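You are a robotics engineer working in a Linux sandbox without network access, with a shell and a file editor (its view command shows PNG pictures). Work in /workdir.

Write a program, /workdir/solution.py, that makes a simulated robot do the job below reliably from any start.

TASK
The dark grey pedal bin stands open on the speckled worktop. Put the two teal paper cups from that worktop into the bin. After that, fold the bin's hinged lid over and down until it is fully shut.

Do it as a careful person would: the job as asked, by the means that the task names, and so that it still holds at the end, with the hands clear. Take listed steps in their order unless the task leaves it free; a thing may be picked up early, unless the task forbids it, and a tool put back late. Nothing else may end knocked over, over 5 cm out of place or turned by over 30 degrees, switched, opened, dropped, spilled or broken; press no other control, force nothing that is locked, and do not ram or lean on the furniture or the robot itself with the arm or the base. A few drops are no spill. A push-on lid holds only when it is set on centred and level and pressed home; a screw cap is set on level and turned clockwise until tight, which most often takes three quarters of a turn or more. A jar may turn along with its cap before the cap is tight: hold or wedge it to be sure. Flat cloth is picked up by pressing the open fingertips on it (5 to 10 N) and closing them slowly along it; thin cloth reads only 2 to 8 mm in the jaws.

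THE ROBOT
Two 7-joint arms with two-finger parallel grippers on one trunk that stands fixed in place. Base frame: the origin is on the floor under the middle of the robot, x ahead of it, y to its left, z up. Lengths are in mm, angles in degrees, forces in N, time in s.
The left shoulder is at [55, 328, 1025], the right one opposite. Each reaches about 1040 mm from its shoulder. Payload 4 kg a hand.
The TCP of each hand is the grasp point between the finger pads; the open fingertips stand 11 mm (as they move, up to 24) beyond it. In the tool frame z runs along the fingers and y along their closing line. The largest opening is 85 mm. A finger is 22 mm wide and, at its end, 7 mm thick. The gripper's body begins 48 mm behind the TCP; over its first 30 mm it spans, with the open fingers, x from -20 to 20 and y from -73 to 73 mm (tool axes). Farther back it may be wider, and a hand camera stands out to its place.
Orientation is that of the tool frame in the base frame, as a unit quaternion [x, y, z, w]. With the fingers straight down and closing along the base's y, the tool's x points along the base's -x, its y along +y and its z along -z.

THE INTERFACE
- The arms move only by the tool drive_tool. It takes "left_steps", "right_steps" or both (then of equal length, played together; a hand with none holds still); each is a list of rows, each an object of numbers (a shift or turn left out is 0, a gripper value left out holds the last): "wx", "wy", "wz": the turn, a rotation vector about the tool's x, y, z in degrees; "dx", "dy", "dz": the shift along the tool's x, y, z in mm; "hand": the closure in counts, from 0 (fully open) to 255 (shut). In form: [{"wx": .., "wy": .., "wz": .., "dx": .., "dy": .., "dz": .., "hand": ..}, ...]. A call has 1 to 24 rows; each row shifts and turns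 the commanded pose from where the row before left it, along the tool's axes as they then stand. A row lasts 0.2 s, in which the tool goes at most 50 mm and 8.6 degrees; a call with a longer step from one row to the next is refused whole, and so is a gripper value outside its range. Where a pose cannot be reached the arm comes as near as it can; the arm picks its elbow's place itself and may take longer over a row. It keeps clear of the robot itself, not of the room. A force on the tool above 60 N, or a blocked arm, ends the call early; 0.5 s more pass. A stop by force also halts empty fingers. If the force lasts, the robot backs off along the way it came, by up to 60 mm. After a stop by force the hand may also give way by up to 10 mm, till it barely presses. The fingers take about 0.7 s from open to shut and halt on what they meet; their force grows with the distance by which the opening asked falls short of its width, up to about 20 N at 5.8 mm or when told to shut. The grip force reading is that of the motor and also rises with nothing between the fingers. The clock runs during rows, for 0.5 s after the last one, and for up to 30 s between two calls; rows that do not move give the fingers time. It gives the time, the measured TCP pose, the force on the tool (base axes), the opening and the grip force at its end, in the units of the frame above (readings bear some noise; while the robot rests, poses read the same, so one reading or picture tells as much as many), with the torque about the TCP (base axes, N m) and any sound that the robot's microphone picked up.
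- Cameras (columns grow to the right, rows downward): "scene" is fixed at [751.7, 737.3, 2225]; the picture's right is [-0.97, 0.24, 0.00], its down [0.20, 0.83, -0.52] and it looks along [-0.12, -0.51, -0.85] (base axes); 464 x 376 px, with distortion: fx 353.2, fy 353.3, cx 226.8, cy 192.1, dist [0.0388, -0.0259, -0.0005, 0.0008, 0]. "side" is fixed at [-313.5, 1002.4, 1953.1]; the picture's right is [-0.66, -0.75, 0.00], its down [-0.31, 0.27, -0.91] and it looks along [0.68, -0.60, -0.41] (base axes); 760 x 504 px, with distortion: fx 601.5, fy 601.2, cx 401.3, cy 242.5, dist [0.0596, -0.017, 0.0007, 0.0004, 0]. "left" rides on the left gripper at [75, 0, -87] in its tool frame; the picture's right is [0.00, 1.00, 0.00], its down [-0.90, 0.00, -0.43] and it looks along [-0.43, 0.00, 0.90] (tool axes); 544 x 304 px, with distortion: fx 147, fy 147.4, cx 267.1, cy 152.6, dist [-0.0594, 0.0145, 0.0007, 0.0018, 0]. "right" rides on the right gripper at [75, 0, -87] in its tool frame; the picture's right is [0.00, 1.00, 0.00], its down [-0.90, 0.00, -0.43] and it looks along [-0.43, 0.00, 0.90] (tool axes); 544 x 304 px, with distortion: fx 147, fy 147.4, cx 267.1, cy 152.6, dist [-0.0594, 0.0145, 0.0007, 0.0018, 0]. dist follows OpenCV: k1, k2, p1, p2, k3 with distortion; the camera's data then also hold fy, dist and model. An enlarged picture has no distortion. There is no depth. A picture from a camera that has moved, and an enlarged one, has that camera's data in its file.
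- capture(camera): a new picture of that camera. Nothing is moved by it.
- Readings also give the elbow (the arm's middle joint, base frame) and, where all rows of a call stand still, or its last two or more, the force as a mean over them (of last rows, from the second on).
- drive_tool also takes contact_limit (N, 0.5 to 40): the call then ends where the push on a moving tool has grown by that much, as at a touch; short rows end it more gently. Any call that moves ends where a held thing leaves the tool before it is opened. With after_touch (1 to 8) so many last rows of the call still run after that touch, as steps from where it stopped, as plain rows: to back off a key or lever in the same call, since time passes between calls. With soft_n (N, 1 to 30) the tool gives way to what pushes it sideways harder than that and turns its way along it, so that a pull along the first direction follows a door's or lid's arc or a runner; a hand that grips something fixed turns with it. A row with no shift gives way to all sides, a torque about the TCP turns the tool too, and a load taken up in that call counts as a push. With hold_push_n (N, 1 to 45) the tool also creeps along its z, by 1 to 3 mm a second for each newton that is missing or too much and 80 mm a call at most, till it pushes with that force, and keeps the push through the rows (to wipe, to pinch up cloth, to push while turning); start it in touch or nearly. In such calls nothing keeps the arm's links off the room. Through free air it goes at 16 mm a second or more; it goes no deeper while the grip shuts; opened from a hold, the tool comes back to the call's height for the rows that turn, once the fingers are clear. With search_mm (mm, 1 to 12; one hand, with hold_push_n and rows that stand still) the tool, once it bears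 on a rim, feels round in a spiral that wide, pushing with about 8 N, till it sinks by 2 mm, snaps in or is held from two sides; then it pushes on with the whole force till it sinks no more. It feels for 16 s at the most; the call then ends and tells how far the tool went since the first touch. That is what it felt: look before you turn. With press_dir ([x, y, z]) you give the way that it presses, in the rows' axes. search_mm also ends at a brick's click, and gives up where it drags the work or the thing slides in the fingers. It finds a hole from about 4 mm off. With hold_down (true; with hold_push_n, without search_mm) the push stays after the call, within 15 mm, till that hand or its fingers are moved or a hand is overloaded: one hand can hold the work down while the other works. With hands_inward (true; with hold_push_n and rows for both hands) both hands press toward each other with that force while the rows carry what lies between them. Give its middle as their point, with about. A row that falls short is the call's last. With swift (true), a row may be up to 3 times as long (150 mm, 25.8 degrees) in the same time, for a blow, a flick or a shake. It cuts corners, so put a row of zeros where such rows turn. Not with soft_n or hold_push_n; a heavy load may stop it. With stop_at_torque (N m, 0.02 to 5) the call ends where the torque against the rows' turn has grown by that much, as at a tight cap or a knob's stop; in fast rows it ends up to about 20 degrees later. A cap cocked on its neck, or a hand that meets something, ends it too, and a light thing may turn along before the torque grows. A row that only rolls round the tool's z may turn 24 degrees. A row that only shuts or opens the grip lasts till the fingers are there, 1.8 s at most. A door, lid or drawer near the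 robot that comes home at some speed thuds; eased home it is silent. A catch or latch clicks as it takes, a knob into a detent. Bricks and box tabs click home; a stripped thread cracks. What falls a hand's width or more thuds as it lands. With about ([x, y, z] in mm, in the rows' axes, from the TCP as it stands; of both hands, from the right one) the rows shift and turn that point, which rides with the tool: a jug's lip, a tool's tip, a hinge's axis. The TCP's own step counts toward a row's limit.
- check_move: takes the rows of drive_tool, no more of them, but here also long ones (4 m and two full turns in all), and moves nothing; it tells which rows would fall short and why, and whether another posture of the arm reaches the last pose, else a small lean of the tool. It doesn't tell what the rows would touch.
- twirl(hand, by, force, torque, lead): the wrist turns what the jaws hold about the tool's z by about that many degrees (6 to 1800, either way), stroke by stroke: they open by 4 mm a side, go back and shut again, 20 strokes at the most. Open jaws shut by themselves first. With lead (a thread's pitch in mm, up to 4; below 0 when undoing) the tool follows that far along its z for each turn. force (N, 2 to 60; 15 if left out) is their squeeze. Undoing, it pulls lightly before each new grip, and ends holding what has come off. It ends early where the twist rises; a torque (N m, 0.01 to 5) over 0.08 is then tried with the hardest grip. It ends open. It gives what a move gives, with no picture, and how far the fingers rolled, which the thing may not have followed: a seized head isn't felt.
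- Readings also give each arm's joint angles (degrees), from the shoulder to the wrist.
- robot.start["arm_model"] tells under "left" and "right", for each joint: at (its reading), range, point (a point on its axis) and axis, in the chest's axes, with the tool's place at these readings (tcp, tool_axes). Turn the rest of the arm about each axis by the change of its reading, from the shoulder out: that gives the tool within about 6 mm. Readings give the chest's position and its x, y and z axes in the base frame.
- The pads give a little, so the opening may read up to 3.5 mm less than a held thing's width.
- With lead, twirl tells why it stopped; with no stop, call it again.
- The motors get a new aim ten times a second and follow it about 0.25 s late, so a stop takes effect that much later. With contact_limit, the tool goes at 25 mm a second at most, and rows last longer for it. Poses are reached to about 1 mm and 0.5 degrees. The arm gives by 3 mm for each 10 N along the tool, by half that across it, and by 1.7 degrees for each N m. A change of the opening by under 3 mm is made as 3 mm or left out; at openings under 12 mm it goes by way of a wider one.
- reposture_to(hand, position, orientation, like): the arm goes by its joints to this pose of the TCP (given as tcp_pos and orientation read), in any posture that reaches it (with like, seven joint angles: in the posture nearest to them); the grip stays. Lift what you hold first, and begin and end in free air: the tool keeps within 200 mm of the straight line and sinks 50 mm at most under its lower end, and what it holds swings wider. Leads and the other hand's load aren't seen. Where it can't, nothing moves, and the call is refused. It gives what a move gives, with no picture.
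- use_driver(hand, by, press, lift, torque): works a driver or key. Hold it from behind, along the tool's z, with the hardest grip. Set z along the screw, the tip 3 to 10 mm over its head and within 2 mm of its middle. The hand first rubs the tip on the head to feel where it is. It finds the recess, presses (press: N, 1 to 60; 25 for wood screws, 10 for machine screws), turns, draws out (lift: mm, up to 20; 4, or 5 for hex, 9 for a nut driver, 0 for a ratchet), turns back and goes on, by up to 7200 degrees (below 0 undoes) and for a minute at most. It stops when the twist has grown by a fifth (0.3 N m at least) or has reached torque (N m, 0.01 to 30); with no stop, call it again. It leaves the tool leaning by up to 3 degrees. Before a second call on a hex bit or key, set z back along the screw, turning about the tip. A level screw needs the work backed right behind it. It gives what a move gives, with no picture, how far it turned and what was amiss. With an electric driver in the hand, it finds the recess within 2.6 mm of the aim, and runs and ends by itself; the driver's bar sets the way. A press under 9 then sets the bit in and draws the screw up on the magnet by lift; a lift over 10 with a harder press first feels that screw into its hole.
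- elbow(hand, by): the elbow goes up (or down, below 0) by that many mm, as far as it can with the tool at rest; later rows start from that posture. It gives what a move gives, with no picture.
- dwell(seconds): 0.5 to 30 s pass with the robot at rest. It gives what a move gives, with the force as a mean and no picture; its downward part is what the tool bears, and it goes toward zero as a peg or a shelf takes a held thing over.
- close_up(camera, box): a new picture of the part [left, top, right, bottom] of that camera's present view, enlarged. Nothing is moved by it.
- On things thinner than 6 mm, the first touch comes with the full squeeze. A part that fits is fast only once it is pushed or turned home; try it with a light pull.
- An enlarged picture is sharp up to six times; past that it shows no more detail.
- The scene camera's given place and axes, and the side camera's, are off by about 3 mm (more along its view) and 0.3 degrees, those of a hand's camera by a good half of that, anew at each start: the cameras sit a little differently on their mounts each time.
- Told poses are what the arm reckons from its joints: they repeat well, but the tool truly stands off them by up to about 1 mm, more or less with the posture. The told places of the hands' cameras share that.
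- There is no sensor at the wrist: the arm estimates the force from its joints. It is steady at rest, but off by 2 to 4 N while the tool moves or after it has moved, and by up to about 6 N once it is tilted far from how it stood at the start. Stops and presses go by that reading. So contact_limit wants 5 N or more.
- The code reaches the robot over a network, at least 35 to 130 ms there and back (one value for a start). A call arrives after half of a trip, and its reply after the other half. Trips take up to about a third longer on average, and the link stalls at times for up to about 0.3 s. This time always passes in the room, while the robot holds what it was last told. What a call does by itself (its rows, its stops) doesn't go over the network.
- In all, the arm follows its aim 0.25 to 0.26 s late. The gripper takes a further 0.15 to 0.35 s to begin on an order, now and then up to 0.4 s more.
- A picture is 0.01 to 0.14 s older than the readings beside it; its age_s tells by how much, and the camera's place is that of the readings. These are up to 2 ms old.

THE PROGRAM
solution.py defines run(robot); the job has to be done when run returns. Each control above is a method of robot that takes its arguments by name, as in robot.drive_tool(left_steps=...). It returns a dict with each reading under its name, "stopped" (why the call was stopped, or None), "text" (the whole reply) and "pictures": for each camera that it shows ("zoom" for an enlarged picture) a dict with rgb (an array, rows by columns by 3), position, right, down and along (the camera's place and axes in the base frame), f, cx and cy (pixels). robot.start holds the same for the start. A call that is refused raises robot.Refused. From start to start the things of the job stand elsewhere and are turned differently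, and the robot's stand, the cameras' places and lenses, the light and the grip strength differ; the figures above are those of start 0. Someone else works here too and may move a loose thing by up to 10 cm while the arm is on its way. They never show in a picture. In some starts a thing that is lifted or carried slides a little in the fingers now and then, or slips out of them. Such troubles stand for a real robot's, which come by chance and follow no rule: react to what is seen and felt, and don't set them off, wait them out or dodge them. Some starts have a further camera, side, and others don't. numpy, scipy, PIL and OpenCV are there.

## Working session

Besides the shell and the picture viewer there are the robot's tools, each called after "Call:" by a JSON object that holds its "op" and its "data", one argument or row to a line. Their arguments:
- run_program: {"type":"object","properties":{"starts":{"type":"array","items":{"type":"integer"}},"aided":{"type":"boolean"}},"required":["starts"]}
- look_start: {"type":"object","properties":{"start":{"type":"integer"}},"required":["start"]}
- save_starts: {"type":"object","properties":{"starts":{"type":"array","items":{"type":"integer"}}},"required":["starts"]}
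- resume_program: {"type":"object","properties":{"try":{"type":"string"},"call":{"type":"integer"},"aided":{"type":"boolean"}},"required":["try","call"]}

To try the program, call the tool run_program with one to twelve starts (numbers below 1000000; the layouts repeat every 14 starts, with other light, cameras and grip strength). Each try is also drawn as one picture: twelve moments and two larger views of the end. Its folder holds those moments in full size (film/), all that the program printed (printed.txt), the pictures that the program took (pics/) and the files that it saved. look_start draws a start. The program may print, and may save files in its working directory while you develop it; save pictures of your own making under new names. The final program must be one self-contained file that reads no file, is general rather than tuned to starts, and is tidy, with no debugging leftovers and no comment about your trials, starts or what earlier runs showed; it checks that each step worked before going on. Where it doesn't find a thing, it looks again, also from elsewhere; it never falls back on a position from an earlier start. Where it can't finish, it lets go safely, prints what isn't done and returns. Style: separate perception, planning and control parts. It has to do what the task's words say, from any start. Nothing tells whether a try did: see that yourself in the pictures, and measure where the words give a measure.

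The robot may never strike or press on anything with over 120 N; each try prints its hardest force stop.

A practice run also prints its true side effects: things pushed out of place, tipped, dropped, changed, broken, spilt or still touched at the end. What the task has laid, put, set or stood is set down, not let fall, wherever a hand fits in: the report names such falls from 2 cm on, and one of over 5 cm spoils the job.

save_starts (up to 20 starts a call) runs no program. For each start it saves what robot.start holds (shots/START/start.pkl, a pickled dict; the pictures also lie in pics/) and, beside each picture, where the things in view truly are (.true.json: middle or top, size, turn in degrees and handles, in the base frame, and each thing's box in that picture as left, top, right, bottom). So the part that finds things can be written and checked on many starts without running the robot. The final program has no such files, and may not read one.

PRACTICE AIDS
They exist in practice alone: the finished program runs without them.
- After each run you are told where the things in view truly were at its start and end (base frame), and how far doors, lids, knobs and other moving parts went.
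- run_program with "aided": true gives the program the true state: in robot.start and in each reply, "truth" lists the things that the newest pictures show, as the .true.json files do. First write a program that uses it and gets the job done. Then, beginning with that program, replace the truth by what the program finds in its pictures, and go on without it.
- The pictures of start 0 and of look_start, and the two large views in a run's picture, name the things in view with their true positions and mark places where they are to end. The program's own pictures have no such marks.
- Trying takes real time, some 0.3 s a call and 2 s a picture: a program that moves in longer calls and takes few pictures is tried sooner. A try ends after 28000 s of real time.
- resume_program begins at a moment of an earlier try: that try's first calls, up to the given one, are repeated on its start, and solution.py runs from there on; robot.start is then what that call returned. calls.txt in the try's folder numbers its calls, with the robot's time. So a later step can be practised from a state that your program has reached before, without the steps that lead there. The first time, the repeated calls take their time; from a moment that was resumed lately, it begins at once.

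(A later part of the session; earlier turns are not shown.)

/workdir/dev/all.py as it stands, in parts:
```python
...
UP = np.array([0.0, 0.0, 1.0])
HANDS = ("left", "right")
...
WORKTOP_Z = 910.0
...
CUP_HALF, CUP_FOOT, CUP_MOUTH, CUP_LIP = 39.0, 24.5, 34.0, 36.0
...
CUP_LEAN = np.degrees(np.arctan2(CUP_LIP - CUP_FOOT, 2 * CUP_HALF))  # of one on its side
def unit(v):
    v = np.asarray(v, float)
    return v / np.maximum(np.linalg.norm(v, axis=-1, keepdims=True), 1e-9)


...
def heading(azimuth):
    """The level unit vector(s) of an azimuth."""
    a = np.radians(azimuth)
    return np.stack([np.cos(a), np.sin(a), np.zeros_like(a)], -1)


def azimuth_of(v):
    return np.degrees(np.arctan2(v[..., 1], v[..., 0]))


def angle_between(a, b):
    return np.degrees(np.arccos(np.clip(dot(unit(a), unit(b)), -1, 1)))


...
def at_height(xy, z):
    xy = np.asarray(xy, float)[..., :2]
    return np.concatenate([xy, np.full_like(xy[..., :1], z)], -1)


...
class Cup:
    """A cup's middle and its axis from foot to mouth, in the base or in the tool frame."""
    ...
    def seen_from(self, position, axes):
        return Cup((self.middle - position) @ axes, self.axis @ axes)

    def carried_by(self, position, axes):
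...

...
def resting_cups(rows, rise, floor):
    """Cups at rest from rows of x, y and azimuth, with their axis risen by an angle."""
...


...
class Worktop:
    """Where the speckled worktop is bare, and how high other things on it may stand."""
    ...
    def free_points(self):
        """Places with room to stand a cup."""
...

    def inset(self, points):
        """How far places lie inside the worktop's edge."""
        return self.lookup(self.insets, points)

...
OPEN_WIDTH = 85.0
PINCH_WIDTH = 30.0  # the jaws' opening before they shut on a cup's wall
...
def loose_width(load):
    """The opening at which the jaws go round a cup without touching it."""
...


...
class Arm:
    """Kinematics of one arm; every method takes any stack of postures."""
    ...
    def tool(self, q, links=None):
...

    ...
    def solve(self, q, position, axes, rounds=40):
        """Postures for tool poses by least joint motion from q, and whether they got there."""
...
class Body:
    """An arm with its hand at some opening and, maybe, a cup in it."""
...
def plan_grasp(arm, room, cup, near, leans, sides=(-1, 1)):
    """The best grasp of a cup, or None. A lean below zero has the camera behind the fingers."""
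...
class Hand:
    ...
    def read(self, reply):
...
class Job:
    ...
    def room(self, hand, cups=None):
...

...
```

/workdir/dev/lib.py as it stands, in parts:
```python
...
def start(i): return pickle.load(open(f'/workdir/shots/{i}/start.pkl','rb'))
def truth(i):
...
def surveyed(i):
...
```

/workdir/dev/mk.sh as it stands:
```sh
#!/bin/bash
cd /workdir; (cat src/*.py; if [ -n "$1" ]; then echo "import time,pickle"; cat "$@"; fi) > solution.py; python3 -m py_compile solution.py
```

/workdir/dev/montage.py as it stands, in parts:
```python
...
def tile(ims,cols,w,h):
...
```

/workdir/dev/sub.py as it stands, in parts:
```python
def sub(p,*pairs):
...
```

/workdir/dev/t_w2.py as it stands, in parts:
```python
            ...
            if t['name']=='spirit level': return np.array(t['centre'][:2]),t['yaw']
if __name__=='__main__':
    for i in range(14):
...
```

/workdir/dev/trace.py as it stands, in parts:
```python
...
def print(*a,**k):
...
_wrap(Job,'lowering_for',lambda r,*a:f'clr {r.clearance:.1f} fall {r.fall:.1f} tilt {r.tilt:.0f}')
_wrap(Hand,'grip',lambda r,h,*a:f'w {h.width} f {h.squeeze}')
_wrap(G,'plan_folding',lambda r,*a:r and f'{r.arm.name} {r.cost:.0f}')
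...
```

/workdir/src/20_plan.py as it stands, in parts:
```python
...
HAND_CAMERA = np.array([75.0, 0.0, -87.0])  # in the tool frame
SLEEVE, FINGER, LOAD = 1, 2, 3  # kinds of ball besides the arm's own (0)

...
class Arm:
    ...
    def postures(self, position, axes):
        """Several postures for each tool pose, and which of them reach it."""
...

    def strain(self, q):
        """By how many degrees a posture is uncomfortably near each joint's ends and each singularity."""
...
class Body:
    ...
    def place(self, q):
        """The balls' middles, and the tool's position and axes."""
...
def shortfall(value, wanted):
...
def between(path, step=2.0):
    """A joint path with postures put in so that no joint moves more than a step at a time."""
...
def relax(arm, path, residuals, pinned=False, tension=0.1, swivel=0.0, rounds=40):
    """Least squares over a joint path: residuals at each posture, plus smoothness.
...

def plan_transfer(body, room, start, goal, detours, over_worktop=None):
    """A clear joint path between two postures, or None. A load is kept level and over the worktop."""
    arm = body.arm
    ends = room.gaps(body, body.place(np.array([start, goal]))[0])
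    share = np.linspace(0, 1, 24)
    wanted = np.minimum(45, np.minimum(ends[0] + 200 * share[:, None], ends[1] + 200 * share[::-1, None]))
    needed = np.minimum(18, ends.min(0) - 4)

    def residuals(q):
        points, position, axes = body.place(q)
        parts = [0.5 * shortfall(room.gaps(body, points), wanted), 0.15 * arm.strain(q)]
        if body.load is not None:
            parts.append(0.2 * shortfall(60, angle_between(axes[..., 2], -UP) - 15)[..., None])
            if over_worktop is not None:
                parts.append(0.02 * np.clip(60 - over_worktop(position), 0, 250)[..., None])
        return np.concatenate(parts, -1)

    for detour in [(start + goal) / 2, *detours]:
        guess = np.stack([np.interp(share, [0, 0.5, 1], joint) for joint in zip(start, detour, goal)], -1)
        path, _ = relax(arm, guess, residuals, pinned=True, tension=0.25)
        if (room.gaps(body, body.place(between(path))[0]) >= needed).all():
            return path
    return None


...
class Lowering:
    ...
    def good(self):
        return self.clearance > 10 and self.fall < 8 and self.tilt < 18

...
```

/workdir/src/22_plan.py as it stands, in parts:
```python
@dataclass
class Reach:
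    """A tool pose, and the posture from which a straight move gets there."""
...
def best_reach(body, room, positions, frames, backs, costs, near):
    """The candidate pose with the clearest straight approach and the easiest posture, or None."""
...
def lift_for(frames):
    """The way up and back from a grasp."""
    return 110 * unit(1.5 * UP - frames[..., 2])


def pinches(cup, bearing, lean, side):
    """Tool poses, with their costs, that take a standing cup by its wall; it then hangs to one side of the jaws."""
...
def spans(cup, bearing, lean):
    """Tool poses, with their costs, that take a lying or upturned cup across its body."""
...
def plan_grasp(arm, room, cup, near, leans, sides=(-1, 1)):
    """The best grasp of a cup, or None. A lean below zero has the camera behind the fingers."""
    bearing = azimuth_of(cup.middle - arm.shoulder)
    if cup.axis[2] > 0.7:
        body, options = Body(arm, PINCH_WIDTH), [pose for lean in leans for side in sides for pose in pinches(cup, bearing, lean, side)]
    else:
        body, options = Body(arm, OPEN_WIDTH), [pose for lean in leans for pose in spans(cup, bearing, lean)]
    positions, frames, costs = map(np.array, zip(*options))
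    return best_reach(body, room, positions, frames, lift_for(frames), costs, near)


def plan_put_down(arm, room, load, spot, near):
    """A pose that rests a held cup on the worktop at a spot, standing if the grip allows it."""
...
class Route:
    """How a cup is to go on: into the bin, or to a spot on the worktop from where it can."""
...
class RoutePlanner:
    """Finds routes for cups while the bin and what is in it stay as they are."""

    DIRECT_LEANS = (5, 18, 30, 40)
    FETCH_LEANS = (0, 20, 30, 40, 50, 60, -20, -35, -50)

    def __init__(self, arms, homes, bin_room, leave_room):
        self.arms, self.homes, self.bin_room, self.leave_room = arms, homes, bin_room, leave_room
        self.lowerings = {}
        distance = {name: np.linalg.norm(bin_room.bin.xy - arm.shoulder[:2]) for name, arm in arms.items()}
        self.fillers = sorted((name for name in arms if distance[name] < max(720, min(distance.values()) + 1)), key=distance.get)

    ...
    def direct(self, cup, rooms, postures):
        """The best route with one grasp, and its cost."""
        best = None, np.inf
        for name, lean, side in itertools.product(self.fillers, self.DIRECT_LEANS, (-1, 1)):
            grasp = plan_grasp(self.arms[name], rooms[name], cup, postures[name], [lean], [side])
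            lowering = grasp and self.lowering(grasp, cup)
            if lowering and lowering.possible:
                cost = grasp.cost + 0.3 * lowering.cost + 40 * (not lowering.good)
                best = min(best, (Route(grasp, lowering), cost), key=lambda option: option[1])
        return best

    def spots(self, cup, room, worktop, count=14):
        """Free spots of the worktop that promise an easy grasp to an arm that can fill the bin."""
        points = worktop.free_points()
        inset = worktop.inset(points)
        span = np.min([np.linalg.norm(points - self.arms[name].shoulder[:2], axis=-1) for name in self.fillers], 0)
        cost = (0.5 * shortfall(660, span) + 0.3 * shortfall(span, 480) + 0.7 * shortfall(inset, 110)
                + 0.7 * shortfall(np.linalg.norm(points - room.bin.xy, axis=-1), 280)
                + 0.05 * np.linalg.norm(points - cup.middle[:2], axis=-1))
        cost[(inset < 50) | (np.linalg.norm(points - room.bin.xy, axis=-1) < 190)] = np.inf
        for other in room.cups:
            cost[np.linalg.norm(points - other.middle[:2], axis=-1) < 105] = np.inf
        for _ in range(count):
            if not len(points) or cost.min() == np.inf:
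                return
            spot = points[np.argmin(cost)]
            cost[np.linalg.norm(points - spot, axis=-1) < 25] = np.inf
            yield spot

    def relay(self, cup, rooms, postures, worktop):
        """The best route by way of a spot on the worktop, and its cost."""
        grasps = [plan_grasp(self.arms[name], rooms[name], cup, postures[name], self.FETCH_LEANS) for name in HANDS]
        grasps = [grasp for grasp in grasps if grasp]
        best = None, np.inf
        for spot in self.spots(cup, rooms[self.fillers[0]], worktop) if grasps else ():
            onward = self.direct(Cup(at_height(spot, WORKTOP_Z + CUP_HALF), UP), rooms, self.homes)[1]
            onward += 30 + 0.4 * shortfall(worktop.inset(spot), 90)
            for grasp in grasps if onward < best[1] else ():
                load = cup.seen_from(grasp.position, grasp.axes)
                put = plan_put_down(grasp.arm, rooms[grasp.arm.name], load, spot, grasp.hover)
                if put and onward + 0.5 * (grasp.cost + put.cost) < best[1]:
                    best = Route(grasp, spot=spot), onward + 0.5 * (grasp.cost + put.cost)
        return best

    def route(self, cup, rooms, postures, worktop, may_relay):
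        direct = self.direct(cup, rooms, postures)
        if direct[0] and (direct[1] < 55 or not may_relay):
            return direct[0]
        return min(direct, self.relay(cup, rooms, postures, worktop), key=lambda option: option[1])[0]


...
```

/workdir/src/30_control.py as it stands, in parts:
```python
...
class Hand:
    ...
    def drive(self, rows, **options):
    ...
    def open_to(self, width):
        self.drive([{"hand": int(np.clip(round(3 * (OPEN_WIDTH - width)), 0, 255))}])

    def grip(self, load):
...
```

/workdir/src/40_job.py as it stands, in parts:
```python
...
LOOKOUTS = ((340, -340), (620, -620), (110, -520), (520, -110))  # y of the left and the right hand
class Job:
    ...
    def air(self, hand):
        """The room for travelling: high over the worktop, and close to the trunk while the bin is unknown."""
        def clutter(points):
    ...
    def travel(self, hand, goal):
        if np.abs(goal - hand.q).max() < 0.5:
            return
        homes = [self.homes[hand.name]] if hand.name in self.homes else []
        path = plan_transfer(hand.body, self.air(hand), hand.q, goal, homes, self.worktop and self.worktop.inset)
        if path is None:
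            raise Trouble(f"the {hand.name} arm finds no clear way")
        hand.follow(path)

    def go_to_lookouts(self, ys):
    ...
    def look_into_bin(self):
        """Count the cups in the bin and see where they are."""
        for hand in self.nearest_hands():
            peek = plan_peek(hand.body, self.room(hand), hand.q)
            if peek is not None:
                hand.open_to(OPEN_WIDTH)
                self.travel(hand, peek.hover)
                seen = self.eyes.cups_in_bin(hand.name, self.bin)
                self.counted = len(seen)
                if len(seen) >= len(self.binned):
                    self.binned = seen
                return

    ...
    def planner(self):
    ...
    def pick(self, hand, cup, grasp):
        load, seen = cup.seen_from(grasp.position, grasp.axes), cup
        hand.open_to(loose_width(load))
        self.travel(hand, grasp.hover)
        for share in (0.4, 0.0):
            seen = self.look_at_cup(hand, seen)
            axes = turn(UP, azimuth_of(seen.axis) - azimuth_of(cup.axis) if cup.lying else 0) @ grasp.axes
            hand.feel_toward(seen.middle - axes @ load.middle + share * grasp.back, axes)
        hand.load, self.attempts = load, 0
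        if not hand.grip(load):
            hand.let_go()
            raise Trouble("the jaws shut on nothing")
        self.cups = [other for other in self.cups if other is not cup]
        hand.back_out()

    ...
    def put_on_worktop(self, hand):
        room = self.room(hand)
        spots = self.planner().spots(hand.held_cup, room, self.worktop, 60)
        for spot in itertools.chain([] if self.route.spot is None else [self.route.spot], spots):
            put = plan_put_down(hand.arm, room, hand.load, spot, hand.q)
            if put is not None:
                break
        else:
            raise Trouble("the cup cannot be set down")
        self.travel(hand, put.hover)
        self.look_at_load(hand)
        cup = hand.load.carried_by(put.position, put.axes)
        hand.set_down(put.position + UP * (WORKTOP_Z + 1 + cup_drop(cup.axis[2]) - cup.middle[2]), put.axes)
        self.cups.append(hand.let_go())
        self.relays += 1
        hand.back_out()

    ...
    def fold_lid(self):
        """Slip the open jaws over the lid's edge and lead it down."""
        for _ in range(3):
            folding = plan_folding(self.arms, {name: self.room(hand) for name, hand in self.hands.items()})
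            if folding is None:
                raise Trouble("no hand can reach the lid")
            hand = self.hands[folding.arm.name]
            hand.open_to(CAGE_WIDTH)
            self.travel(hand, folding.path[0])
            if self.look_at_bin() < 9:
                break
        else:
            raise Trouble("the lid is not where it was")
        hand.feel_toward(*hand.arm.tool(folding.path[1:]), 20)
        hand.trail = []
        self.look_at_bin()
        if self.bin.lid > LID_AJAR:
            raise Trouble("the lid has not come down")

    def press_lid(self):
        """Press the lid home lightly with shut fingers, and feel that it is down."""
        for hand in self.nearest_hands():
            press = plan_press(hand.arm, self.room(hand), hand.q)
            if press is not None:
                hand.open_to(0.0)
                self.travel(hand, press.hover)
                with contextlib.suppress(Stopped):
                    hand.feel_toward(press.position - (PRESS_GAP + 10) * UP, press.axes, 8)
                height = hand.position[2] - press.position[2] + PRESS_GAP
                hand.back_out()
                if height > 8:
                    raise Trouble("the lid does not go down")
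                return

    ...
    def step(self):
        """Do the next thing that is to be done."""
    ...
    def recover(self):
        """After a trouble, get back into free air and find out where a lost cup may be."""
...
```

View /workdir/dev/m.png

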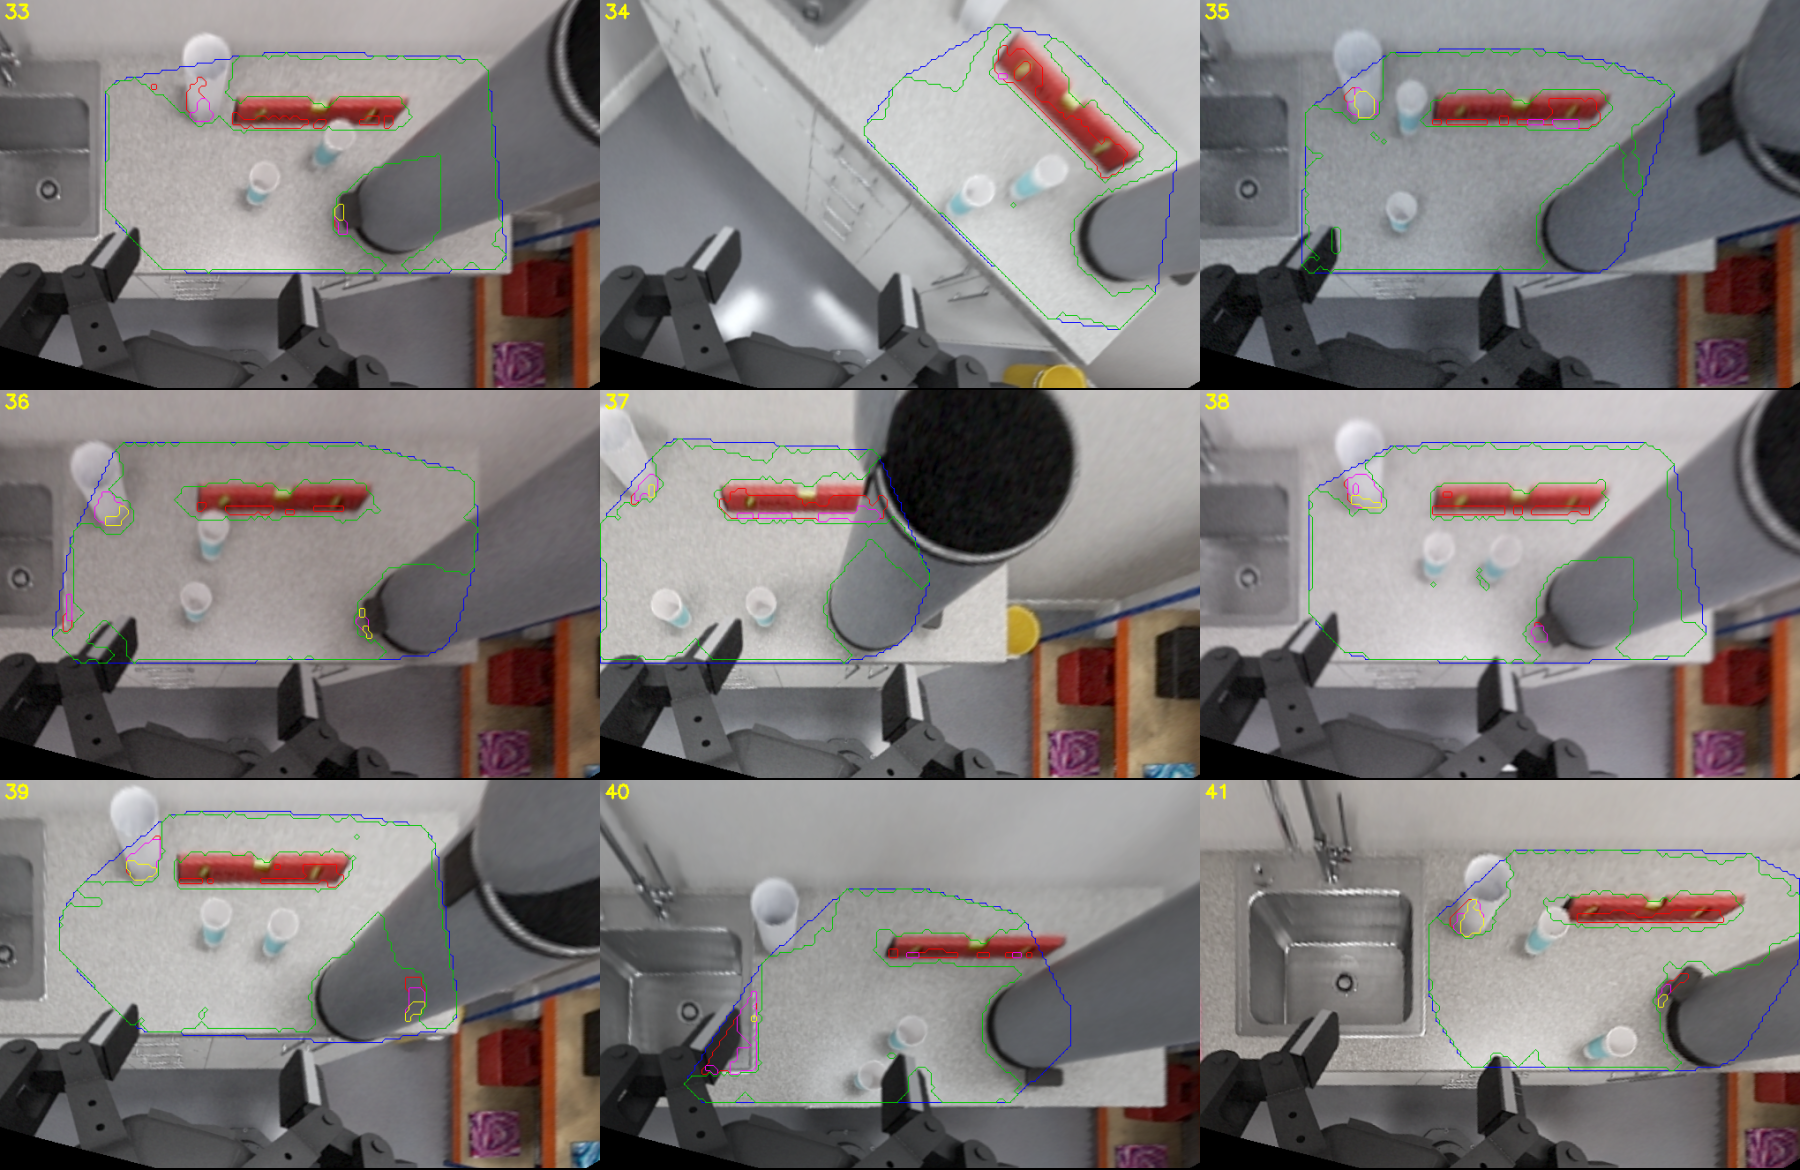

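```bash
cd /workdir/dev; python3 - <<'E'
from sub import sub
sub('src/22_plan.py',
'''    return 110 * unit(1.5 * UP - frames[..., 2])''','''    return 110 * unit(4 * UP - frames[..., 2])''',
'''        body, options = Body(arm, PINCH_WIDTH), [pose for lean in leans for side in sides for pose in pinches(cup, bearing, lean, side)]
    else:
        body, options = Body(arm, OPEN_WIDTH), [pose for lean in leans for pose in spans(cup, bearing, lean)]
    positions, frames, costs = map(np.array, zip(*options))
    return best_reach(body, room,''','''        options = [pose for lean in leans for side in sides for pose in pinches(cup, bearing, lean, side)]
    else:
        options = [pose for lean in leans for pose in spans(cup, bearing, lean)]
    positions, frames, costs = map(np.array, zip(*options))
    return best_reach(Body(arm), room,''')
sub('src/40_job.py',
'''        hand.open_to(loose_width(load))
        self.travel(hand, grasp.hover)
        for share in (0.4, 0.0):
            seen = self.look_at_cup(hand, seen)
''','''        hand.open_to(OPEN_WIDTH)
        self.travel(hand, grasp.hover)
        for share, width in ((0.4, OPEN_WIDTH), (0.0, loose_width(load))):
            seen = self.look_at_cup(hand, seen)
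            hand.open_to(width)
''')
sub('src/30_control.py',
'''        self.drive([{"hand": int(np.clip(round(3 * (OPEN_WIDTH - width)), 0, 255))}])
''','''        if abs(width - self.width) > 1:
            self.drive([{"hand": int(np.clip(round(3 * (OPEN_WIDTH - width)), 0, 255))}])
''')
E
cat > fake.py <<'E'
from lib import *
class Fake:
    class Refused(Exception): pass
    def __init__(s,i):
        s.start=start(i); s.state={k:v for k,v in s.start.items() if k.startswith(('left_','right_'))}; s.state['stopped']=None
        s.arms={h:Arm(s.start,h) for h in HANDS}; s.n=0; s.job=None; s.log=[]; s.worst=[999,999]
    def setq(s,h,q):
        p,A=s.arms[h].tool(q); s.state.update({f'{h}_joint angles':q,f'{h}_tcp_pos':p,f'{h}_orientation':Rotation.from_matrix(A).as_quat()})
        hand=s.job.hands[h]
        if hand.load is not None:
            m=hand.load.carried_by(p,A).middle; s.worst[0]=min(s.worst[0],float(s.job.worktop.inset(m)))
    def reposture_to(s,hand,position,like,orientation):
        s.n+=1; s.setq(hand,np.array(like)); a=s.arms[hand]; s.worst[1]=min(s.worst[1],np.minimum(like-a.low,a.high-like).min()); return dict(s.state)
    def dwell(s,**k): return dict(s.state)
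    def drive_tool(s,contact_limit=None,**k):
        s.n+=1; (key,rows),=k.items(); h=key.split('_')[0]; q=np.array(s.state[f'{h}_joint angles']); arm=s.arms[h]; p,A=arm.tool(q)
        for r in rows:
            if 'hand' in r:
                w=85-r['hand']/3; held=s.job.hands[h].load is not None
                s.state[f'{h}_gripper_width']=max(w,7*held); s.state[f'{h}_grasp_force']=3.*held; continue
            p=p+A@[r['dx'],r['dy'],r['dz']]; A=A@Rotation.from_rotvec([r['wx'],r['wy'],r['wz']],degrees=True).as_matrix()
            q=arm.solve(q,p,A,6)[0]; s.setq(h,q)
        return dict(s.state)
WT={}
class FJob(Job):
    def __init__(s,i,cups):
        r=Fake(i); super().__init__(r); r.job=s; s.i=i; s.true=list(cups); s.said=[]
    def survey(s):
        s.go_to_lookouts(LOOKOUTS[0]); s.bin=truth(s.i)[0]; s.worktop=worktop_of(s.i); s.cups=list(s.true)
    def look_at_bin(s): return 0
    def look_at_cup(s,h,c): return c
    def look_at_load(s,h): pass
    def pick(s,h,c,g):
        s.said.append(f'{h.name[0]}{angle_between(g.axes[:,2],-UP):.0f}'+('' if c.axis[2]>.7 else 'L' if c.lying else 'U')+f'/{g.cost:.0f}')
        super().pick(h,c,g); s.true=list(s.cups)
    def put_on_worktop(s,h):
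        super().put_on_worktop(h); c=s.cups[-1]; s.said.append(f'>({c.middle[0]:.0f},{c.middle[1]:.0f})')
        c=resting_cups(np.array([*c.middle[:2],azimuth_of(c.axis)]),CUP_LEAN if c.lying else 90*np.sign(c.axis[2]),WORKTOP_Z); s.true=s.cups[:-1]+[c]
    def lowering_for(s,h,g):
        s.low=super().lowering_for(h,g); return s.low
    def put_in_bin(s,h):
        super().put_in_bin(h); s.said.append(f'>BIN clr{s.low.clearance:.0f} f{s.low.fall:.0f} t{s.low.tilt:.0f} |')
    def look_into_bin(s):
        class E:
            def cups_in_bin(e,*a): return s.binned
        s.eyes=E(); super().look_into_bin()
    def shut_lid(s):
        if not os.environ.get('LID'): s.shut=True; return
        s.go_to_lookouts(LOOKOUTS[0])
        try: s.fold_lid()
        except Trouble as t:
            if 'not come down' not in str(t): raise
        s.bin=replace(s.bin,lid=0.)
        try: s.press_lid()
        except Trouble as t:
            if 'not go down' not in str(t): raise
        s.go_to_lookouts(LOOKOUTS[0]); s.shut=True
def worktop_of(i):
    if i not in WT:
        v,z,w,b,c=surveyed(28+i); WT[i]=Worktop(z+w[:3],b,c[:2])
    return WT[i]
def scenario(i,seed):
    b,cups=truth(i); W=worktop_of(i); rng=np.random.default_rng(1000*seed+i)
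    if seed:
        for k in range(2):
            for _ in range(200):
                m=cups[k].middle[:2]+heading(rng.uniform(0,360))[:2]*rng.uniform(50,100 if seed<10 else 200)
                if W.inset(m)>35 and W.clutter(at_height(m,930))>40 and np.linalg.norm(m-b.xy)>170 and np.linalg.norm(m-cups[1-k].middle[:2])>85: break
            rise=90 if seed<10 or k!=seed%2 else CUP_LEAN if seed%5 else -90
            cups[k]=resting_cups(np.array([*m,rng.uniform(0,360)]),rise,WORKTOP_Z)
    return cups
def play(i,seed):
    cups=scenario(i,seed); job=FJob(i,cups); t=time.process_time(); troubles=0; troubled=False
    while not job.shut and troubles<3 and job.relays<6:
        try: job.recover() if troubled else job.step(); troubled=False
        except Trouble as e: job.said.append(f'!{e}'); troubled=True; troubles+=1
    print(i,seed,'OK ' if job.shut else 'BAD',[c.middle[:2].round().astype(int).tolist() for c in cups],' '.join(job.said),f'inset {job.robot.worst[0]:.0f} lim {job.robot.worst[1]:.0f} n{job.robot.n} {time.process_time()-t:.0f}s',flush=True)
    return job
if __name__=='__main__':
    for seed in eval(sys.argv[2]):
        for i in eval(sys.argv[1]): play(i,seed)
E
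cat > par.sh <<'E'
#!/bin/bash
cd /workdir/dev; python3 fake.py 'range(0,14,2)' "$1" > /tmp/a.txt 2>&1 & python3 fake.py 'range(1,14,2)' "$1" > /tmp/b.txt 2>&1; wait; sort -n /tmp/a.txt /tmp/b.txt
E
chmod +x par.sh; ./par.sh '[0]'
```

```text
0 0 OK  [[593, 364], [831, 493]] l31/8 >BIN clr15 f3 t13 | l31/10 >BIN clr13 f5 t14 | inset 29 lim 20 n79 20s
1 0 BAD [[846, 177], [925, 264]] r60/19 >(830,-310) r31/10 >BIN clr16 f3 t14 | !no cup can be reached !no cup can be reached !no cup can be reached inset -97 lim 21 n95 40s
2 0 OK  [[599, 459], [945, 206]] l21/6 >(540,110) r19/9 >BIN clr18 f3 t8 | l50/14 >(540,140) r19/9 >BIN clr15 f2 t12 | inset -35 lim 12 n137 59s
3 0 OK  [[685, 165], [871, 369]] r31/15 !the right arm finds no clear way !the right arm finds no clear way >(590,150) r31/13 >BIN clr15 f3 t12 | l40/12 >(640,80) r31/14 >BIN clr14 f4 t11 | inset -132 lim 19 n145 40s
4 0 BAD [[867, 64], [921, -83]] l60/19 >(750,-80) r31/15 >BIN clr18 f3 t12 | l40/15 >(750,-40) r31/17 !the right arm finds no clear way !the right arm finds no clear way >(770,-60) r31/22 !the right arm finds no clear way inset -134 lim 13 n174 38s
5 0 OK  [[744, 175], [848, -11]] l31/9 >(620,20) r19/9 >BIN clr15 f3 t9 | l40/13 >(620,-10) r19/10 >BIN clr18 f2 t10 | inset -244 lim 19 n132 46s
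6 0 OK  [[711, -107], [760, -286]] r31/10 >BIN clr14 f4 t14 | r19/16 >BIN clr15 f3 t10 | inset 43 lim 17 n84 23s
7 0 OK  [[665, 331], [936, 306]] l21/8 >(610,50) r19/10 >BIN clr16 f3 t8 | l40/14 >(630,60) r19/10 >BIN clr16 f2 t13 | inset -84 lim 14 n133 53s
8 0 OK  [[665, 345], [838, 302]] l21/8 >(640,-20) r31/10 >BIN clr16 f3 t12 | l31/10 >(640,-20) r19/10 >BIN clr16 f2 t12 | inset 34 lim 20 n127 53s
9 0 OK  [[649, 667], [653, 433]] l19/8 >BIN clr19 f2 t11 | l31/8 >BIN clr15 f3 t12 | inset -19 lim 20 n69 21s
10 0 OK  [[778, 73], [786, 239]] r31/15 >BIN clr15 f3 t12 | l31/10 >(640,80) r19/10 >BIN clr14 f3 t14 | inset 38 lim 15 n94 28s
11 0 BAD [[817, 127], [845, 292]] l31/11 >(670,100) r31/12 >BIN clr15 f3 t12 | l31/10 >(670,160) r31/13 !the right arm finds no clear way !the right arm finds no clear way >(670,160) r31/13 !the right arm finds no clear way inset -77 lim 20 n142 44s
12 0 OK  [[452, 155], [563, 59]] r19/11 >BIN clr21 f2 t7 | r19/9 >BIN clr15 f2 t10 | inset 65 lim 20 n75 22s
13 0 OK  [[535, -212], [828, -46]] r19/8 >BIN clr22 f2 t10 | r31/13 >BIN clr14 f4 t12 | inset 48 lim 13 n74 16s
```

```bash
cd /workdir/dev; cat > t_m.py <<'E'
from fake import *
i=int(sys.argv[1]); job=FJob(i,[]); job.survey(); W=job.worktop; b=job.bin
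print('span',job.arms['left'].span,job.arms['left'].hand_length)
rooms={n:job.room(h,[]) for n,h in job.hands.items()}
free={tuple(p) for p in W.free_points()}
for x in range(*eval(sys.argv[2])):
    row=''
    for y in range(*eval(sys.argv[3])):
        p=np.array([x,y],float); s=''
        if W.inset(p)>30 and np.linalg.norm(p-b.xy)>165:
            for n in HANDS:
                for lean in (5,18,30,40,50,60):
                    g=plan_grasp(job.arms[n],rooms[n],Cup(at_height(p,949),UP),job.homes[n],[lean])
                    if g and g.cost<60: s+=f'{n[0]}{lean}/{g.cost:.0f} '; break
            s+='*' if (x,y) in free else '.'
        row+=f'{s:17s}'
    print(x,row,flush=True)
print('    '+''.join(f'{y:<17d}' for y in range(*eval(sys.argv[3]))))
E
python3 t_m.py 1 '880,700,-30' '260,0,-30'
```

```text
span 735.271839348731 309.50008077543373
880 l30/15 *         l30/16 *         l40/13 *         l40/15 r60/20 *  l40/15 r60/19 *  l40/16 r60/34 *  l40/16 r60/45 *  l40/16 *         l40/18 r60/40 *  
850 l30/13 r60/21 .  l30/14 r60/21 *  l30/14 r60/19 *  l30/14 r60/19 *  l30/14 r60/19 *  l30/14 r50/24 *  l30/17 r60/19 *  l40/15 r60/27 *  l40/16 *         
820 l30/10 r60/19 .  l30/11 r60/19 .  l30/12 r50/19 *  l30/14 r50/19 *  l30/14 r50/17 *  l30/14 r50/18 *  l30/14 r50/53 *  l30/15 r50/42 *  l30/48 *         
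790                                   l18/16 r50/17 .  l18/16 r50/17 *  l18/17 r50/17 *  l30/14 r50/18 *  l30/14 r40/41 *  l30/18 r60/44 *  l40/35 .         
760                                                    l18/15 r40/16 .  l18/15 r40/15 *  l18/15 r40/16 *  l18/16 r50/34 *  l30/33 .                          
730                                                                     l5/34 r40/15 .   l18/15 r30/34 *  l18/21 r40/40 *                                    
    260              230              200              170              140              110              80               50               20               
```

```bash
cd /workdir/dev; python3 - <<'E'
from sub import sub
s=open('../src/20_plan.py').read()
a=s.index('def plan_transfer'); b=s.index('@dataclass\nclass Lowering')
s=s[:a]+'''def plan_transfer(body, room, start, goal, home, over_worktop=None):
    """A clear joint path between two postures, or None. A load is kept level and over the worktop."""
    arm = body.arm
    ends = room.gaps(body, body.place(np.array([start, goal]))[0])
    share = np.linspace(0, 1, 25)[:, None]
    wanted = np.minimum(45, np.minimum(ends[0] + 200 * share, ends[1] + 200 * share[::-1]))
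    needed = np.minimum(18, ends.min(0) - 4)

    def residuals(q):
        points, position, axes = body.place(q)
        gaps = room.gaps(body, points)
        parts = [0.3 * shortfall(gaps, wanted), shortfall(gaps, wanted - 18), 0.2 * arm.strain(q)]
        if body.load is not None:
            parts.append(0.2 * shortfall(60, angle_between(axes[..., 2], -UP) - 15)[..., None])
            parts.append(0.04 * np.clip(60 - over_worktop(position), 0, 250)[..., None])
        return np.concatenate(parts, -1)

    def bent(bends):
        """Paths that leave the straight one by so much at a third and at two thirds of the way."""
        weights = np.maximum(0, 1 - np.abs(3 * share - [1, 2]))
        return np.clip(start + share * (goal - start) + weights @ bends, arm.low + 10, arm.high - 10)

    def guesses():
        yield bent(np.zeros((2, 7)))
        for toward_home in (0.0, 0.4, 0.8) * 2:
            bends, spread = np.tile(toward_home * (home - (start + goal) / 2), (2, 1)), 16.0
            for _ in range(4):
                trials = bends + spread * (CHANCE.normal(size=(50, 1, 7)) + 0.6 * CHANCE.normal(size=(50, 2, 7)))
                paths = bent(trials)
                costs = (residuals(paths) ** 2).sum((1, 2)) + 0.06 * (np.diff(paths, axis=1) ** 2).sum((1, 2))
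                bends, spread = trials[np.argsort(costs)[:5]].mean(0), 0.7 * spread
            yield bent(bends)

    for path in guesses():
        path[[0, -1]] = start, goal
        path, _ = relax(arm, path, residuals, pinned=True, tension=0.25)
        if (room.gaps(body, body.place(between(path))[0]) >= needed).all():
            return path
    return None


'''+s[b:]
s=s.replace('''SLEEVE, FINGER, LOAD = 1, 2, 3''','''CHANCE = np.random.default_rng(0)
SLEEVE, FINGER, LOAD = 1, 2, 3''')
s=s.replace("self.fall < 8 and self.tilt < 18","self.fall < 8 and self.tilt < 29")
open('../src/20_plan.py','w').write(s)
sub('src/40_job.py','''        homes = [self.homes[hand.name]] if hand.name in self.homes else []
        path = plan_transfer(hand.body, self.air(hand), hand.q, goal, homes, self.worktop and self.worktop.inset)
''','''        path = plan_transfer(hand.body, self.air(hand), hand.q, goal, self.homes.get(hand.name, goal), self.worktop and self.worktop.inset)
''','''spots = self.planner().spots(hand.held_cup, room, self.worktop, 60)''','''spots = self.planner().spots(hand.held_cup, hand.arm, room, self.worktop, 60)''')
s=open('../src/22_plan.py').read()
s=s.replace('DIRECT_LEANS = (5, 18, 30, 40)','DIRECT_LEANS = (5, 18, 30, 40, 50)')
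s=s.replace('''    def spots(self, cup, room, worktop, count=14):
        """Free spots of the worktop that promise an easy grasp to an arm that can fill the bin."""''','''    def spots(self, cup, arm, room, worktop, count):
        """Free spots of the worktop, in an arm's reach, that promise an easy grasp to an arm that can fill the bin."""''')
s=s.replace('''                + 0.05 * np.linalg.norm(points - cup.middle[:2], axis=-1))
''','''                + 0.1 * np.linalg.norm(points - cup.middle[:2], axis=-1)
                + 2.0 * shortfall(max(780, np.linalg.norm((cup.middle - arm.shoulder)[:2])), np.linalg.norm(points - arm.shoulder[:2], axis=-1)))
''')
a=s.index("        grasps = [plan_grasp(self.arms[name], rooms[name], cup, postures[name], self.FETCH_LEANS)"); b=s.index("    def route(")
s=s[:a]+'''        best = None, np.inf
        for name in HANDS:
            grasp = plan_grasp(self.arms[name], rooms[name], cup, postures[name], self.FETCH_LEANS)
            for spot in self.spots(cup, grasp.arm, rooms[name], worktop, 10) if grasp else ():
                put = plan_put_down(grasp.arm, rooms[name], cup.seen_from(grasp.position, grasp.axes), spot, grasp.hover)
                cost = 30 + 0.4 * shortfall(worktop.inset(spot), 90) + 0.5 * (grasp.cost + put.cost) if put else np.inf
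                if cost + 12 < best[1]:
                    cost += self.direct(Cup(at_height(spot, WORKTOP_Z + CUP_HALF), UP), rooms, self.homes)[1]
                    best = min(best, (Route(grasp, spot=spot), cost), key=lambda option: option[1])
        return best

'''+s[b:]
open('../src/22_plan.py','w').write(s)
E
./par.sh '[0]'
```

```text
0 0 OK  [[593, 364], [831, 493]] l31/8 >BIN clr15 f3 t13 | l31/10 >BIN clr13 f5 t14 | inset 29 lim 20 n76 22s
1 0 OK  [[846, 177], [925, 264]] r60/19 >(830,-310) r31/10 >BIN clr16 f3 t14 | l50/14 >(780,100) r40/18 >BIN clr15 f4 t18 | inset -23 lim 17 n150 32s
2 0 OK  [[599, 459], [945, 206]] l21/6 >(540,110) r19/9 >BIN clr18 f3 t8 | l50/14 >(540,140) r19/9 >BIN clr15 f2 t12 | inset -6 lim 12 n143 48s
3 0 OK  [[685, 165], [871, 369]] r31/15 >BIN clr15 f3 t12 | l40/12 >(640,110) r31/13 >BIN clr14 f4 t11 | inset -83 lim 15 n123 33s
4 0 OK  [[867, 64], [921, -83]] r50/30 >BIN clr15 f3 t20 | r50/17 >BIN clr12 f4 t20 | inset -115 lim 18 n98 8s
5 0 OK  [[744, 175], [848, -11]] r40/14 >BIN clr14 f4 t20 | r50/16 >BIN clr14 f4 t23 | inset 56 lim 18 n88 11s
6 0 OK  [[711, -107], [760, -286]] r31/10 >BIN clr14 f4 t14 | r19/16 >BIN clr15 f3 t10 | inset 45 lim 17 n88 28s
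7 0 OK  [[665, 331], [936, 306]] r50/16 >BIN clr15 f3 t21 | l40/14 >(630,70) r19/10 >BIN clr15 f3 t8 | inset 95 lim 16 n106 25s
8 0 OK  [[665, 345], [838, 302]] r50/16 >BIN clr14 f4 t22 | l31/10 >(640,10) r31/11 >BIN clr17 f3 t11 | inset 48 lim 20 n105 32s
9 0 OK  [[649, 667], [653, 433]] l19/8 >BIN clr19 f2 t11 | l31/8 >BIN clr15 f3 t12 | inset -9 lim 20 n72 27s
10 0 OK  [[778, 73], [786, 239]] r31/15 >BIN clr15 f3 t12 | r50/17 >BIN clr13 f4 t25 | inset 53 lim 12 n79 8s
11 0 OK  [[817, 127], [845, 292]] r50/16 >BIN clr14 f4 t23 | l31/10 >(670,160) r31/12 >BIN clr14 f4 t12 | inset 58 lim 14 n108 23s
12 0 OK  [[452, 155], [563, 59]] r19/11 >BIN clr21 f2 t7 | r19/9 >BIN clr15 f2 t10 | inset 65 lim 20 n76 22s
13 0 OK  [[535, -212], [828, -46]] r19/8 >BIN clr22 f2 t10 | r31/13 >BIN clr14 f4 t12 | inset 59 lim 13 n73 20s
```

```bash
cd /workdir; sed -i "s/_wrap(Hand,'grip',lambda r,h,\*a:f'w {h.width} f {h.squeeze}')/_wrap(Hand,'grip',lambda r,h,*a:f'w {h.width} f {h.squeeze}')\n_wrap(Hand,'still_holds',lambda r,h,*a:f'{r} w {h.width} at {h.position}')/" dev/trace.py; dev/mk.sh dev/trace.py; cd dev; nohup nice python3 fake.py 'range(14)' '[1,2,11,12,15]' > /tmp/stress.txt 2>&1 &
```

```text
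(no output)
```

Call:
{"op": "run_program", "data": {
  "starts": [43,45,47,48,49,53],
  "aided": true
}}

```text
start 43: the program ran to its end; ended at 546 s after 340 calls; force stops 0; side effects: none; picture: runs/036_start43/film.png
truly, at the start (base frame, mm): spare paper cup middle [925.0, 264.0, 949.0], turned -137.0 degrees; pedal bin middle [659.0, -89.0, 1082.0], turned -138.0 degrees; spare paper cup middle [846.0, 177.0, 949.0], turned -5.0 degrees; pedal bin lid middle [759.0, -198.0, 1384.0], turned to 94.0 degrees (shut 0.0, open 94.0); pedal middle [558.0, 22.0, 949.0], turned to -0.0 degrees (shut 0.0, open 6.0)
truly, at the end (base frame, mm): spare paper cup middle [598.0, -83.0, 973.0], turned 154.0 degrees; pedal bin middle [659.0, -89.0, 1082.0], turned -138.0 degrees; spare paper cup middle [689.0, -108.0, 973.0], turned -57.0 degrees; pedal bin lid middle [658.0, -88.0, 1273.0], turned to -0.0 degrees (shut 0.0, open 94.0)
truly, parts that move: pedal bin lid turns from 0 (shut) to 94 (open) degrees: 94 at the start, -0 to 94 on the way, -0 at the end; pedal turns from 0 (shut) to 6 (open) degrees: -0 at the start, -0 to -0 on the way, -0 at the end
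[340] Done: both cups are in the bin and its lid is shut.

start 45: the program ran to its end; ended at 419 s after 243 calls; force stops 0; side effects: none; picture: runs/036_start45/film.png
truly, at the start (base frame, mm): spare paper cup middle [685.0, 165.0, 949.0], turned -28.0 degrees; pedal bin middle [638.0, -127.0, 1082.0], turned 0.0 degrees; spare paper cup middle [871.0, 369.0, 949.0], turned 90.0 degrees; pedal bin lid middle [637.0, 21.0, 1384.0], turned to 94.0 degrees (shut 0.0, open 94.0); pedal middle [639.0, -277.0, 949.0], turned to -0.0 degrees (shut 0.0, open 6.0)
truly, at the end (base frame, mm): spare paper cup middle [630.0, -79.0, 973.0], turned 16.0 degrees; pedal bin middle [638.0, -127.0, 1082.0], turned 0.0 degrees; spare paper cup middle [674.0, -167.0, 973.0], turned 20.0 degrees; pedal bin lid middle [638.0, -128.0, 1273.0], turned to -0.0 degrees (shut 0.0, open 94.0)
truly, parts that move: pedal bin lid turns from 0 (shut) to 94 (open) degrees: 94 at the start, -0 to 94 on the way, -0 at the end; pedal turns from 0 (shut) to 6 (open) degrees: -0 at the start, -0 to -0 on the way, -0 at the end; top right studio unit drawer slides from 0 (shut) to 475 (open) mm: 0 at the start, 0 to 0 on the way, 0 at the end; second right studio unit drawer slides from 0 (shut) to 475 (open) mm: 0 at the start, 0 to 0 on the way, 0 at the end
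[243] Done: both cups are in the bin and its lid is shut.

start 47: the program ran to its end; ended at 322 s after 199 calls; force stops 0; side effects: none; picture: runs/036_start47/film.png
truly, at the start (base frame, mm): spare paper cup middle [744.0, 175.0, 949.0], turned -72.0 degrees; pedal bin middle [703.0, -215.0, 1082.0], turned -172.0 degrees; spare paper cup middle [848.0, -11.0, 949.0], turned 44.0 degrees; pedal bin lid middle [724.0, -361.0, 1384.0], turned to 94.0 degrees (shut 0.0, open 94.0); pedal middle [682.0, -66.0, 949.0], turned to -0.0 degrees (shut 0.0, open 6.0)
truly, at the end (base frame, mm): spare paper cup middle [719.0, -183.0, 973.0], turned -62.0 degrees; pedal bin middle [703.0, -215.0, 1082.0], turned -172.0 degrees; spare paper cup middle [701.0, -259.0, 973.0], turned -24.0 degrees; pedal bin lid middle [703.0, -214.0, 1273.0], turned to -0.0 degrees (shut 0.0, open 94.0)
truly, parts that move: pedal bin lid turns from 0 (shut) to 94 (open) degrees: 94 at the start, -0 to 94 on the way, -0 at the end; pedal turns from 0 (shut) to 6 (open) degrees: -0 at the start, -0 to -0 on the way, -0 at the end; top right studio unit drawer slides from 0 (shut) to 475 (open) mm: 0 at the start, 0 to 0 on the way, 0 at the end; second right studio unit drawer slides from 0 (shut) to 475 (open) mm: 0 at the start, 0 to 0 on the way, 0 at the end
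[199] Done: both cups are in the bin and its lid is shut.

start 48: the program ran to its end; ended at 290 s after 164 calls; force stops 0; side effects: none; picture: runs/036_start48/film.png
truly, at the start (base frame, mm): spare paper cup middle [711.0, -107.0, 949.0], turned -144.0 degrees; pedal bin middle [624.0, -573.0, 1082.0], turned -38.0 degrees; spare paper cup middle [760.0, -286.0, 949.0], turned 79.0 degrees; pedal bin lid middle [715.0, -456.0, 1384.0], turned to 94.0 degrees (shut 0.0, open 94.0); pedal middle [531.0, -691.0, 949.0], turned to -0.0 degrees (shut 0.0, open 6.0)
truly, at the end (base frame, mm): spare paper cup middle [649.0, -539.0, 973.0], turned -155.0 degrees; pedal bin middle [624.0, -573.0, 1082.0], turned -38.0 degrees; spare paper cup middle [626.0, -616.0, 973.0], turned -3.0 degrees; pedal bin lid middle [623.0, -574.0, 1273.0], turned to -0.0 degrees (shut 0.0, open 94.0)
truly, parts that move: pedal bin lid turns from 0 (shut) to 94 (open) degrees: 94 at the start, -0 to 94 on the way, -0 at the end; pedal turns from 0 (shut) to 6 (open) degrees: -0 at the start, -0 to -0 on the way, -0 at the end; top right studio unit drawer slides from 0 (shut) to 475 (open) mm: 0 at the start, 0 to 0 on the way, 0 at the end
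[164] Done: both cups are in the bin and its lid is shut.

start 49: the program ran to its end; ended at 401 s after 231 calls; force stops 0; side effects: none; picture: runs/036_start49/film.png
truly, at the start (base frame, mm): spare paper cup middle [665.0, 331.0, 949.0], turned -64.0 degrees; pedal bin middle [643.0, -186.0, 1082.0], turned 5.0 degrees; spare paper cup middle [936.0, 306.0, 949.0], turned 71.0 degrees; pedal bin lid middle [631.0, -39.0, 1384.0], turned to 94.0 degrees (shut 0.0, open 94.0); pedal middle [655.0, -335.0, 949.0], turned to -0.0 degrees (shut 0.0, open 6.0)
truly, at the end (base frame, mm): spare paper cup middle [618.0, -138.0, 964.0], turned -147.0 degrees; pedal bin middle [643.0, -186.0, 1082.0], turned 5.0 degrees; spare paper cup middle [681.0, -209.0, 973.0], turned -51.0 degrees; pedal bin lid middle [643.0, -187.0, 1273.0], turned to -0.0 degrees (shut 0.0, open 94.0)
truly, parts that move: pedal bin lid turns from 0 (shut) to 94 (open) degrees: 94 at the start, -0 to 94 on the way, -0 at the end; pedal turns from 0 (shut) to 6 (open) degrees: -0 at the start, -0 to -0 on the way, -0 at the end; top right studio unit drawer slides from 0 (shut) to 475 (open) mm: 0 at the start, 0 to 0 on the way, 0 at the end; second right studio unit drawer slides from 0 (shut) to 475 (open) mm: 0 at the start, 0 to 0 on the way, 0 at the end
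[231] Done: both cups are in the bin and its lid is shut.

start 53: the program ran to its end; ended at 370 s after 227 calls; force stops 0; side effects: none; picture: runs/036_start53/film.png
truly, at the start (base frame, mm): spare paper cup middle [845.0, 292.0, 949.0], turned -80.0 degrees; pedal bin middle [673.0, -117.0, 1082.0], turned 0.0 degrees; spare paper cup middle [817.0, 127.0, 949.0], turned -1.0 degrees; pedal bin lid middle [672.0, 31.0, 1384.0], turned to 94.0 degrees (shut 0.0, open 94.0); pedal middle [674.0, -267.0, 949.0], turned to -0.0 degrees (shut 0.0, open 6.0)
truly, at the end (base frame, mm): spare paper cup middle [689.0, -136.0, 973.0], turned -163.0 degrees; pedal bin middle [673.0, -117.0, 1082.0], turned 0.0 degrees; spare paper cup middle [641.0, -72.0, 964.0], turned -107.0 degrees; pedal bin lid middle [673.0, -118.0, 1273.0], turned to -0.0 degrees (shut 0.0, open 94.0)
truly, parts that move: pedal bin lid turns from 0 (shut) to 94 (open) degrees: 94 at the start, -0 to 94 on the way, -0 at the end; pedal turns from 0 (shut) to 6 (open) degrees: -0 at the start, -0 to -0 on the way, -0 at the end; top right studio unit drawer slides from 0 (shut) to 475 (open) mm: 0 at the start, 0 to 0 on the way, 0 at the end; second right studio unit drawer slides from 0 (shut) to 475 (open) mm: 0 at the start, 0 to 0 on the way, 0 at the end
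[227] Done: both cups are in the bin and its lid is shut.
```

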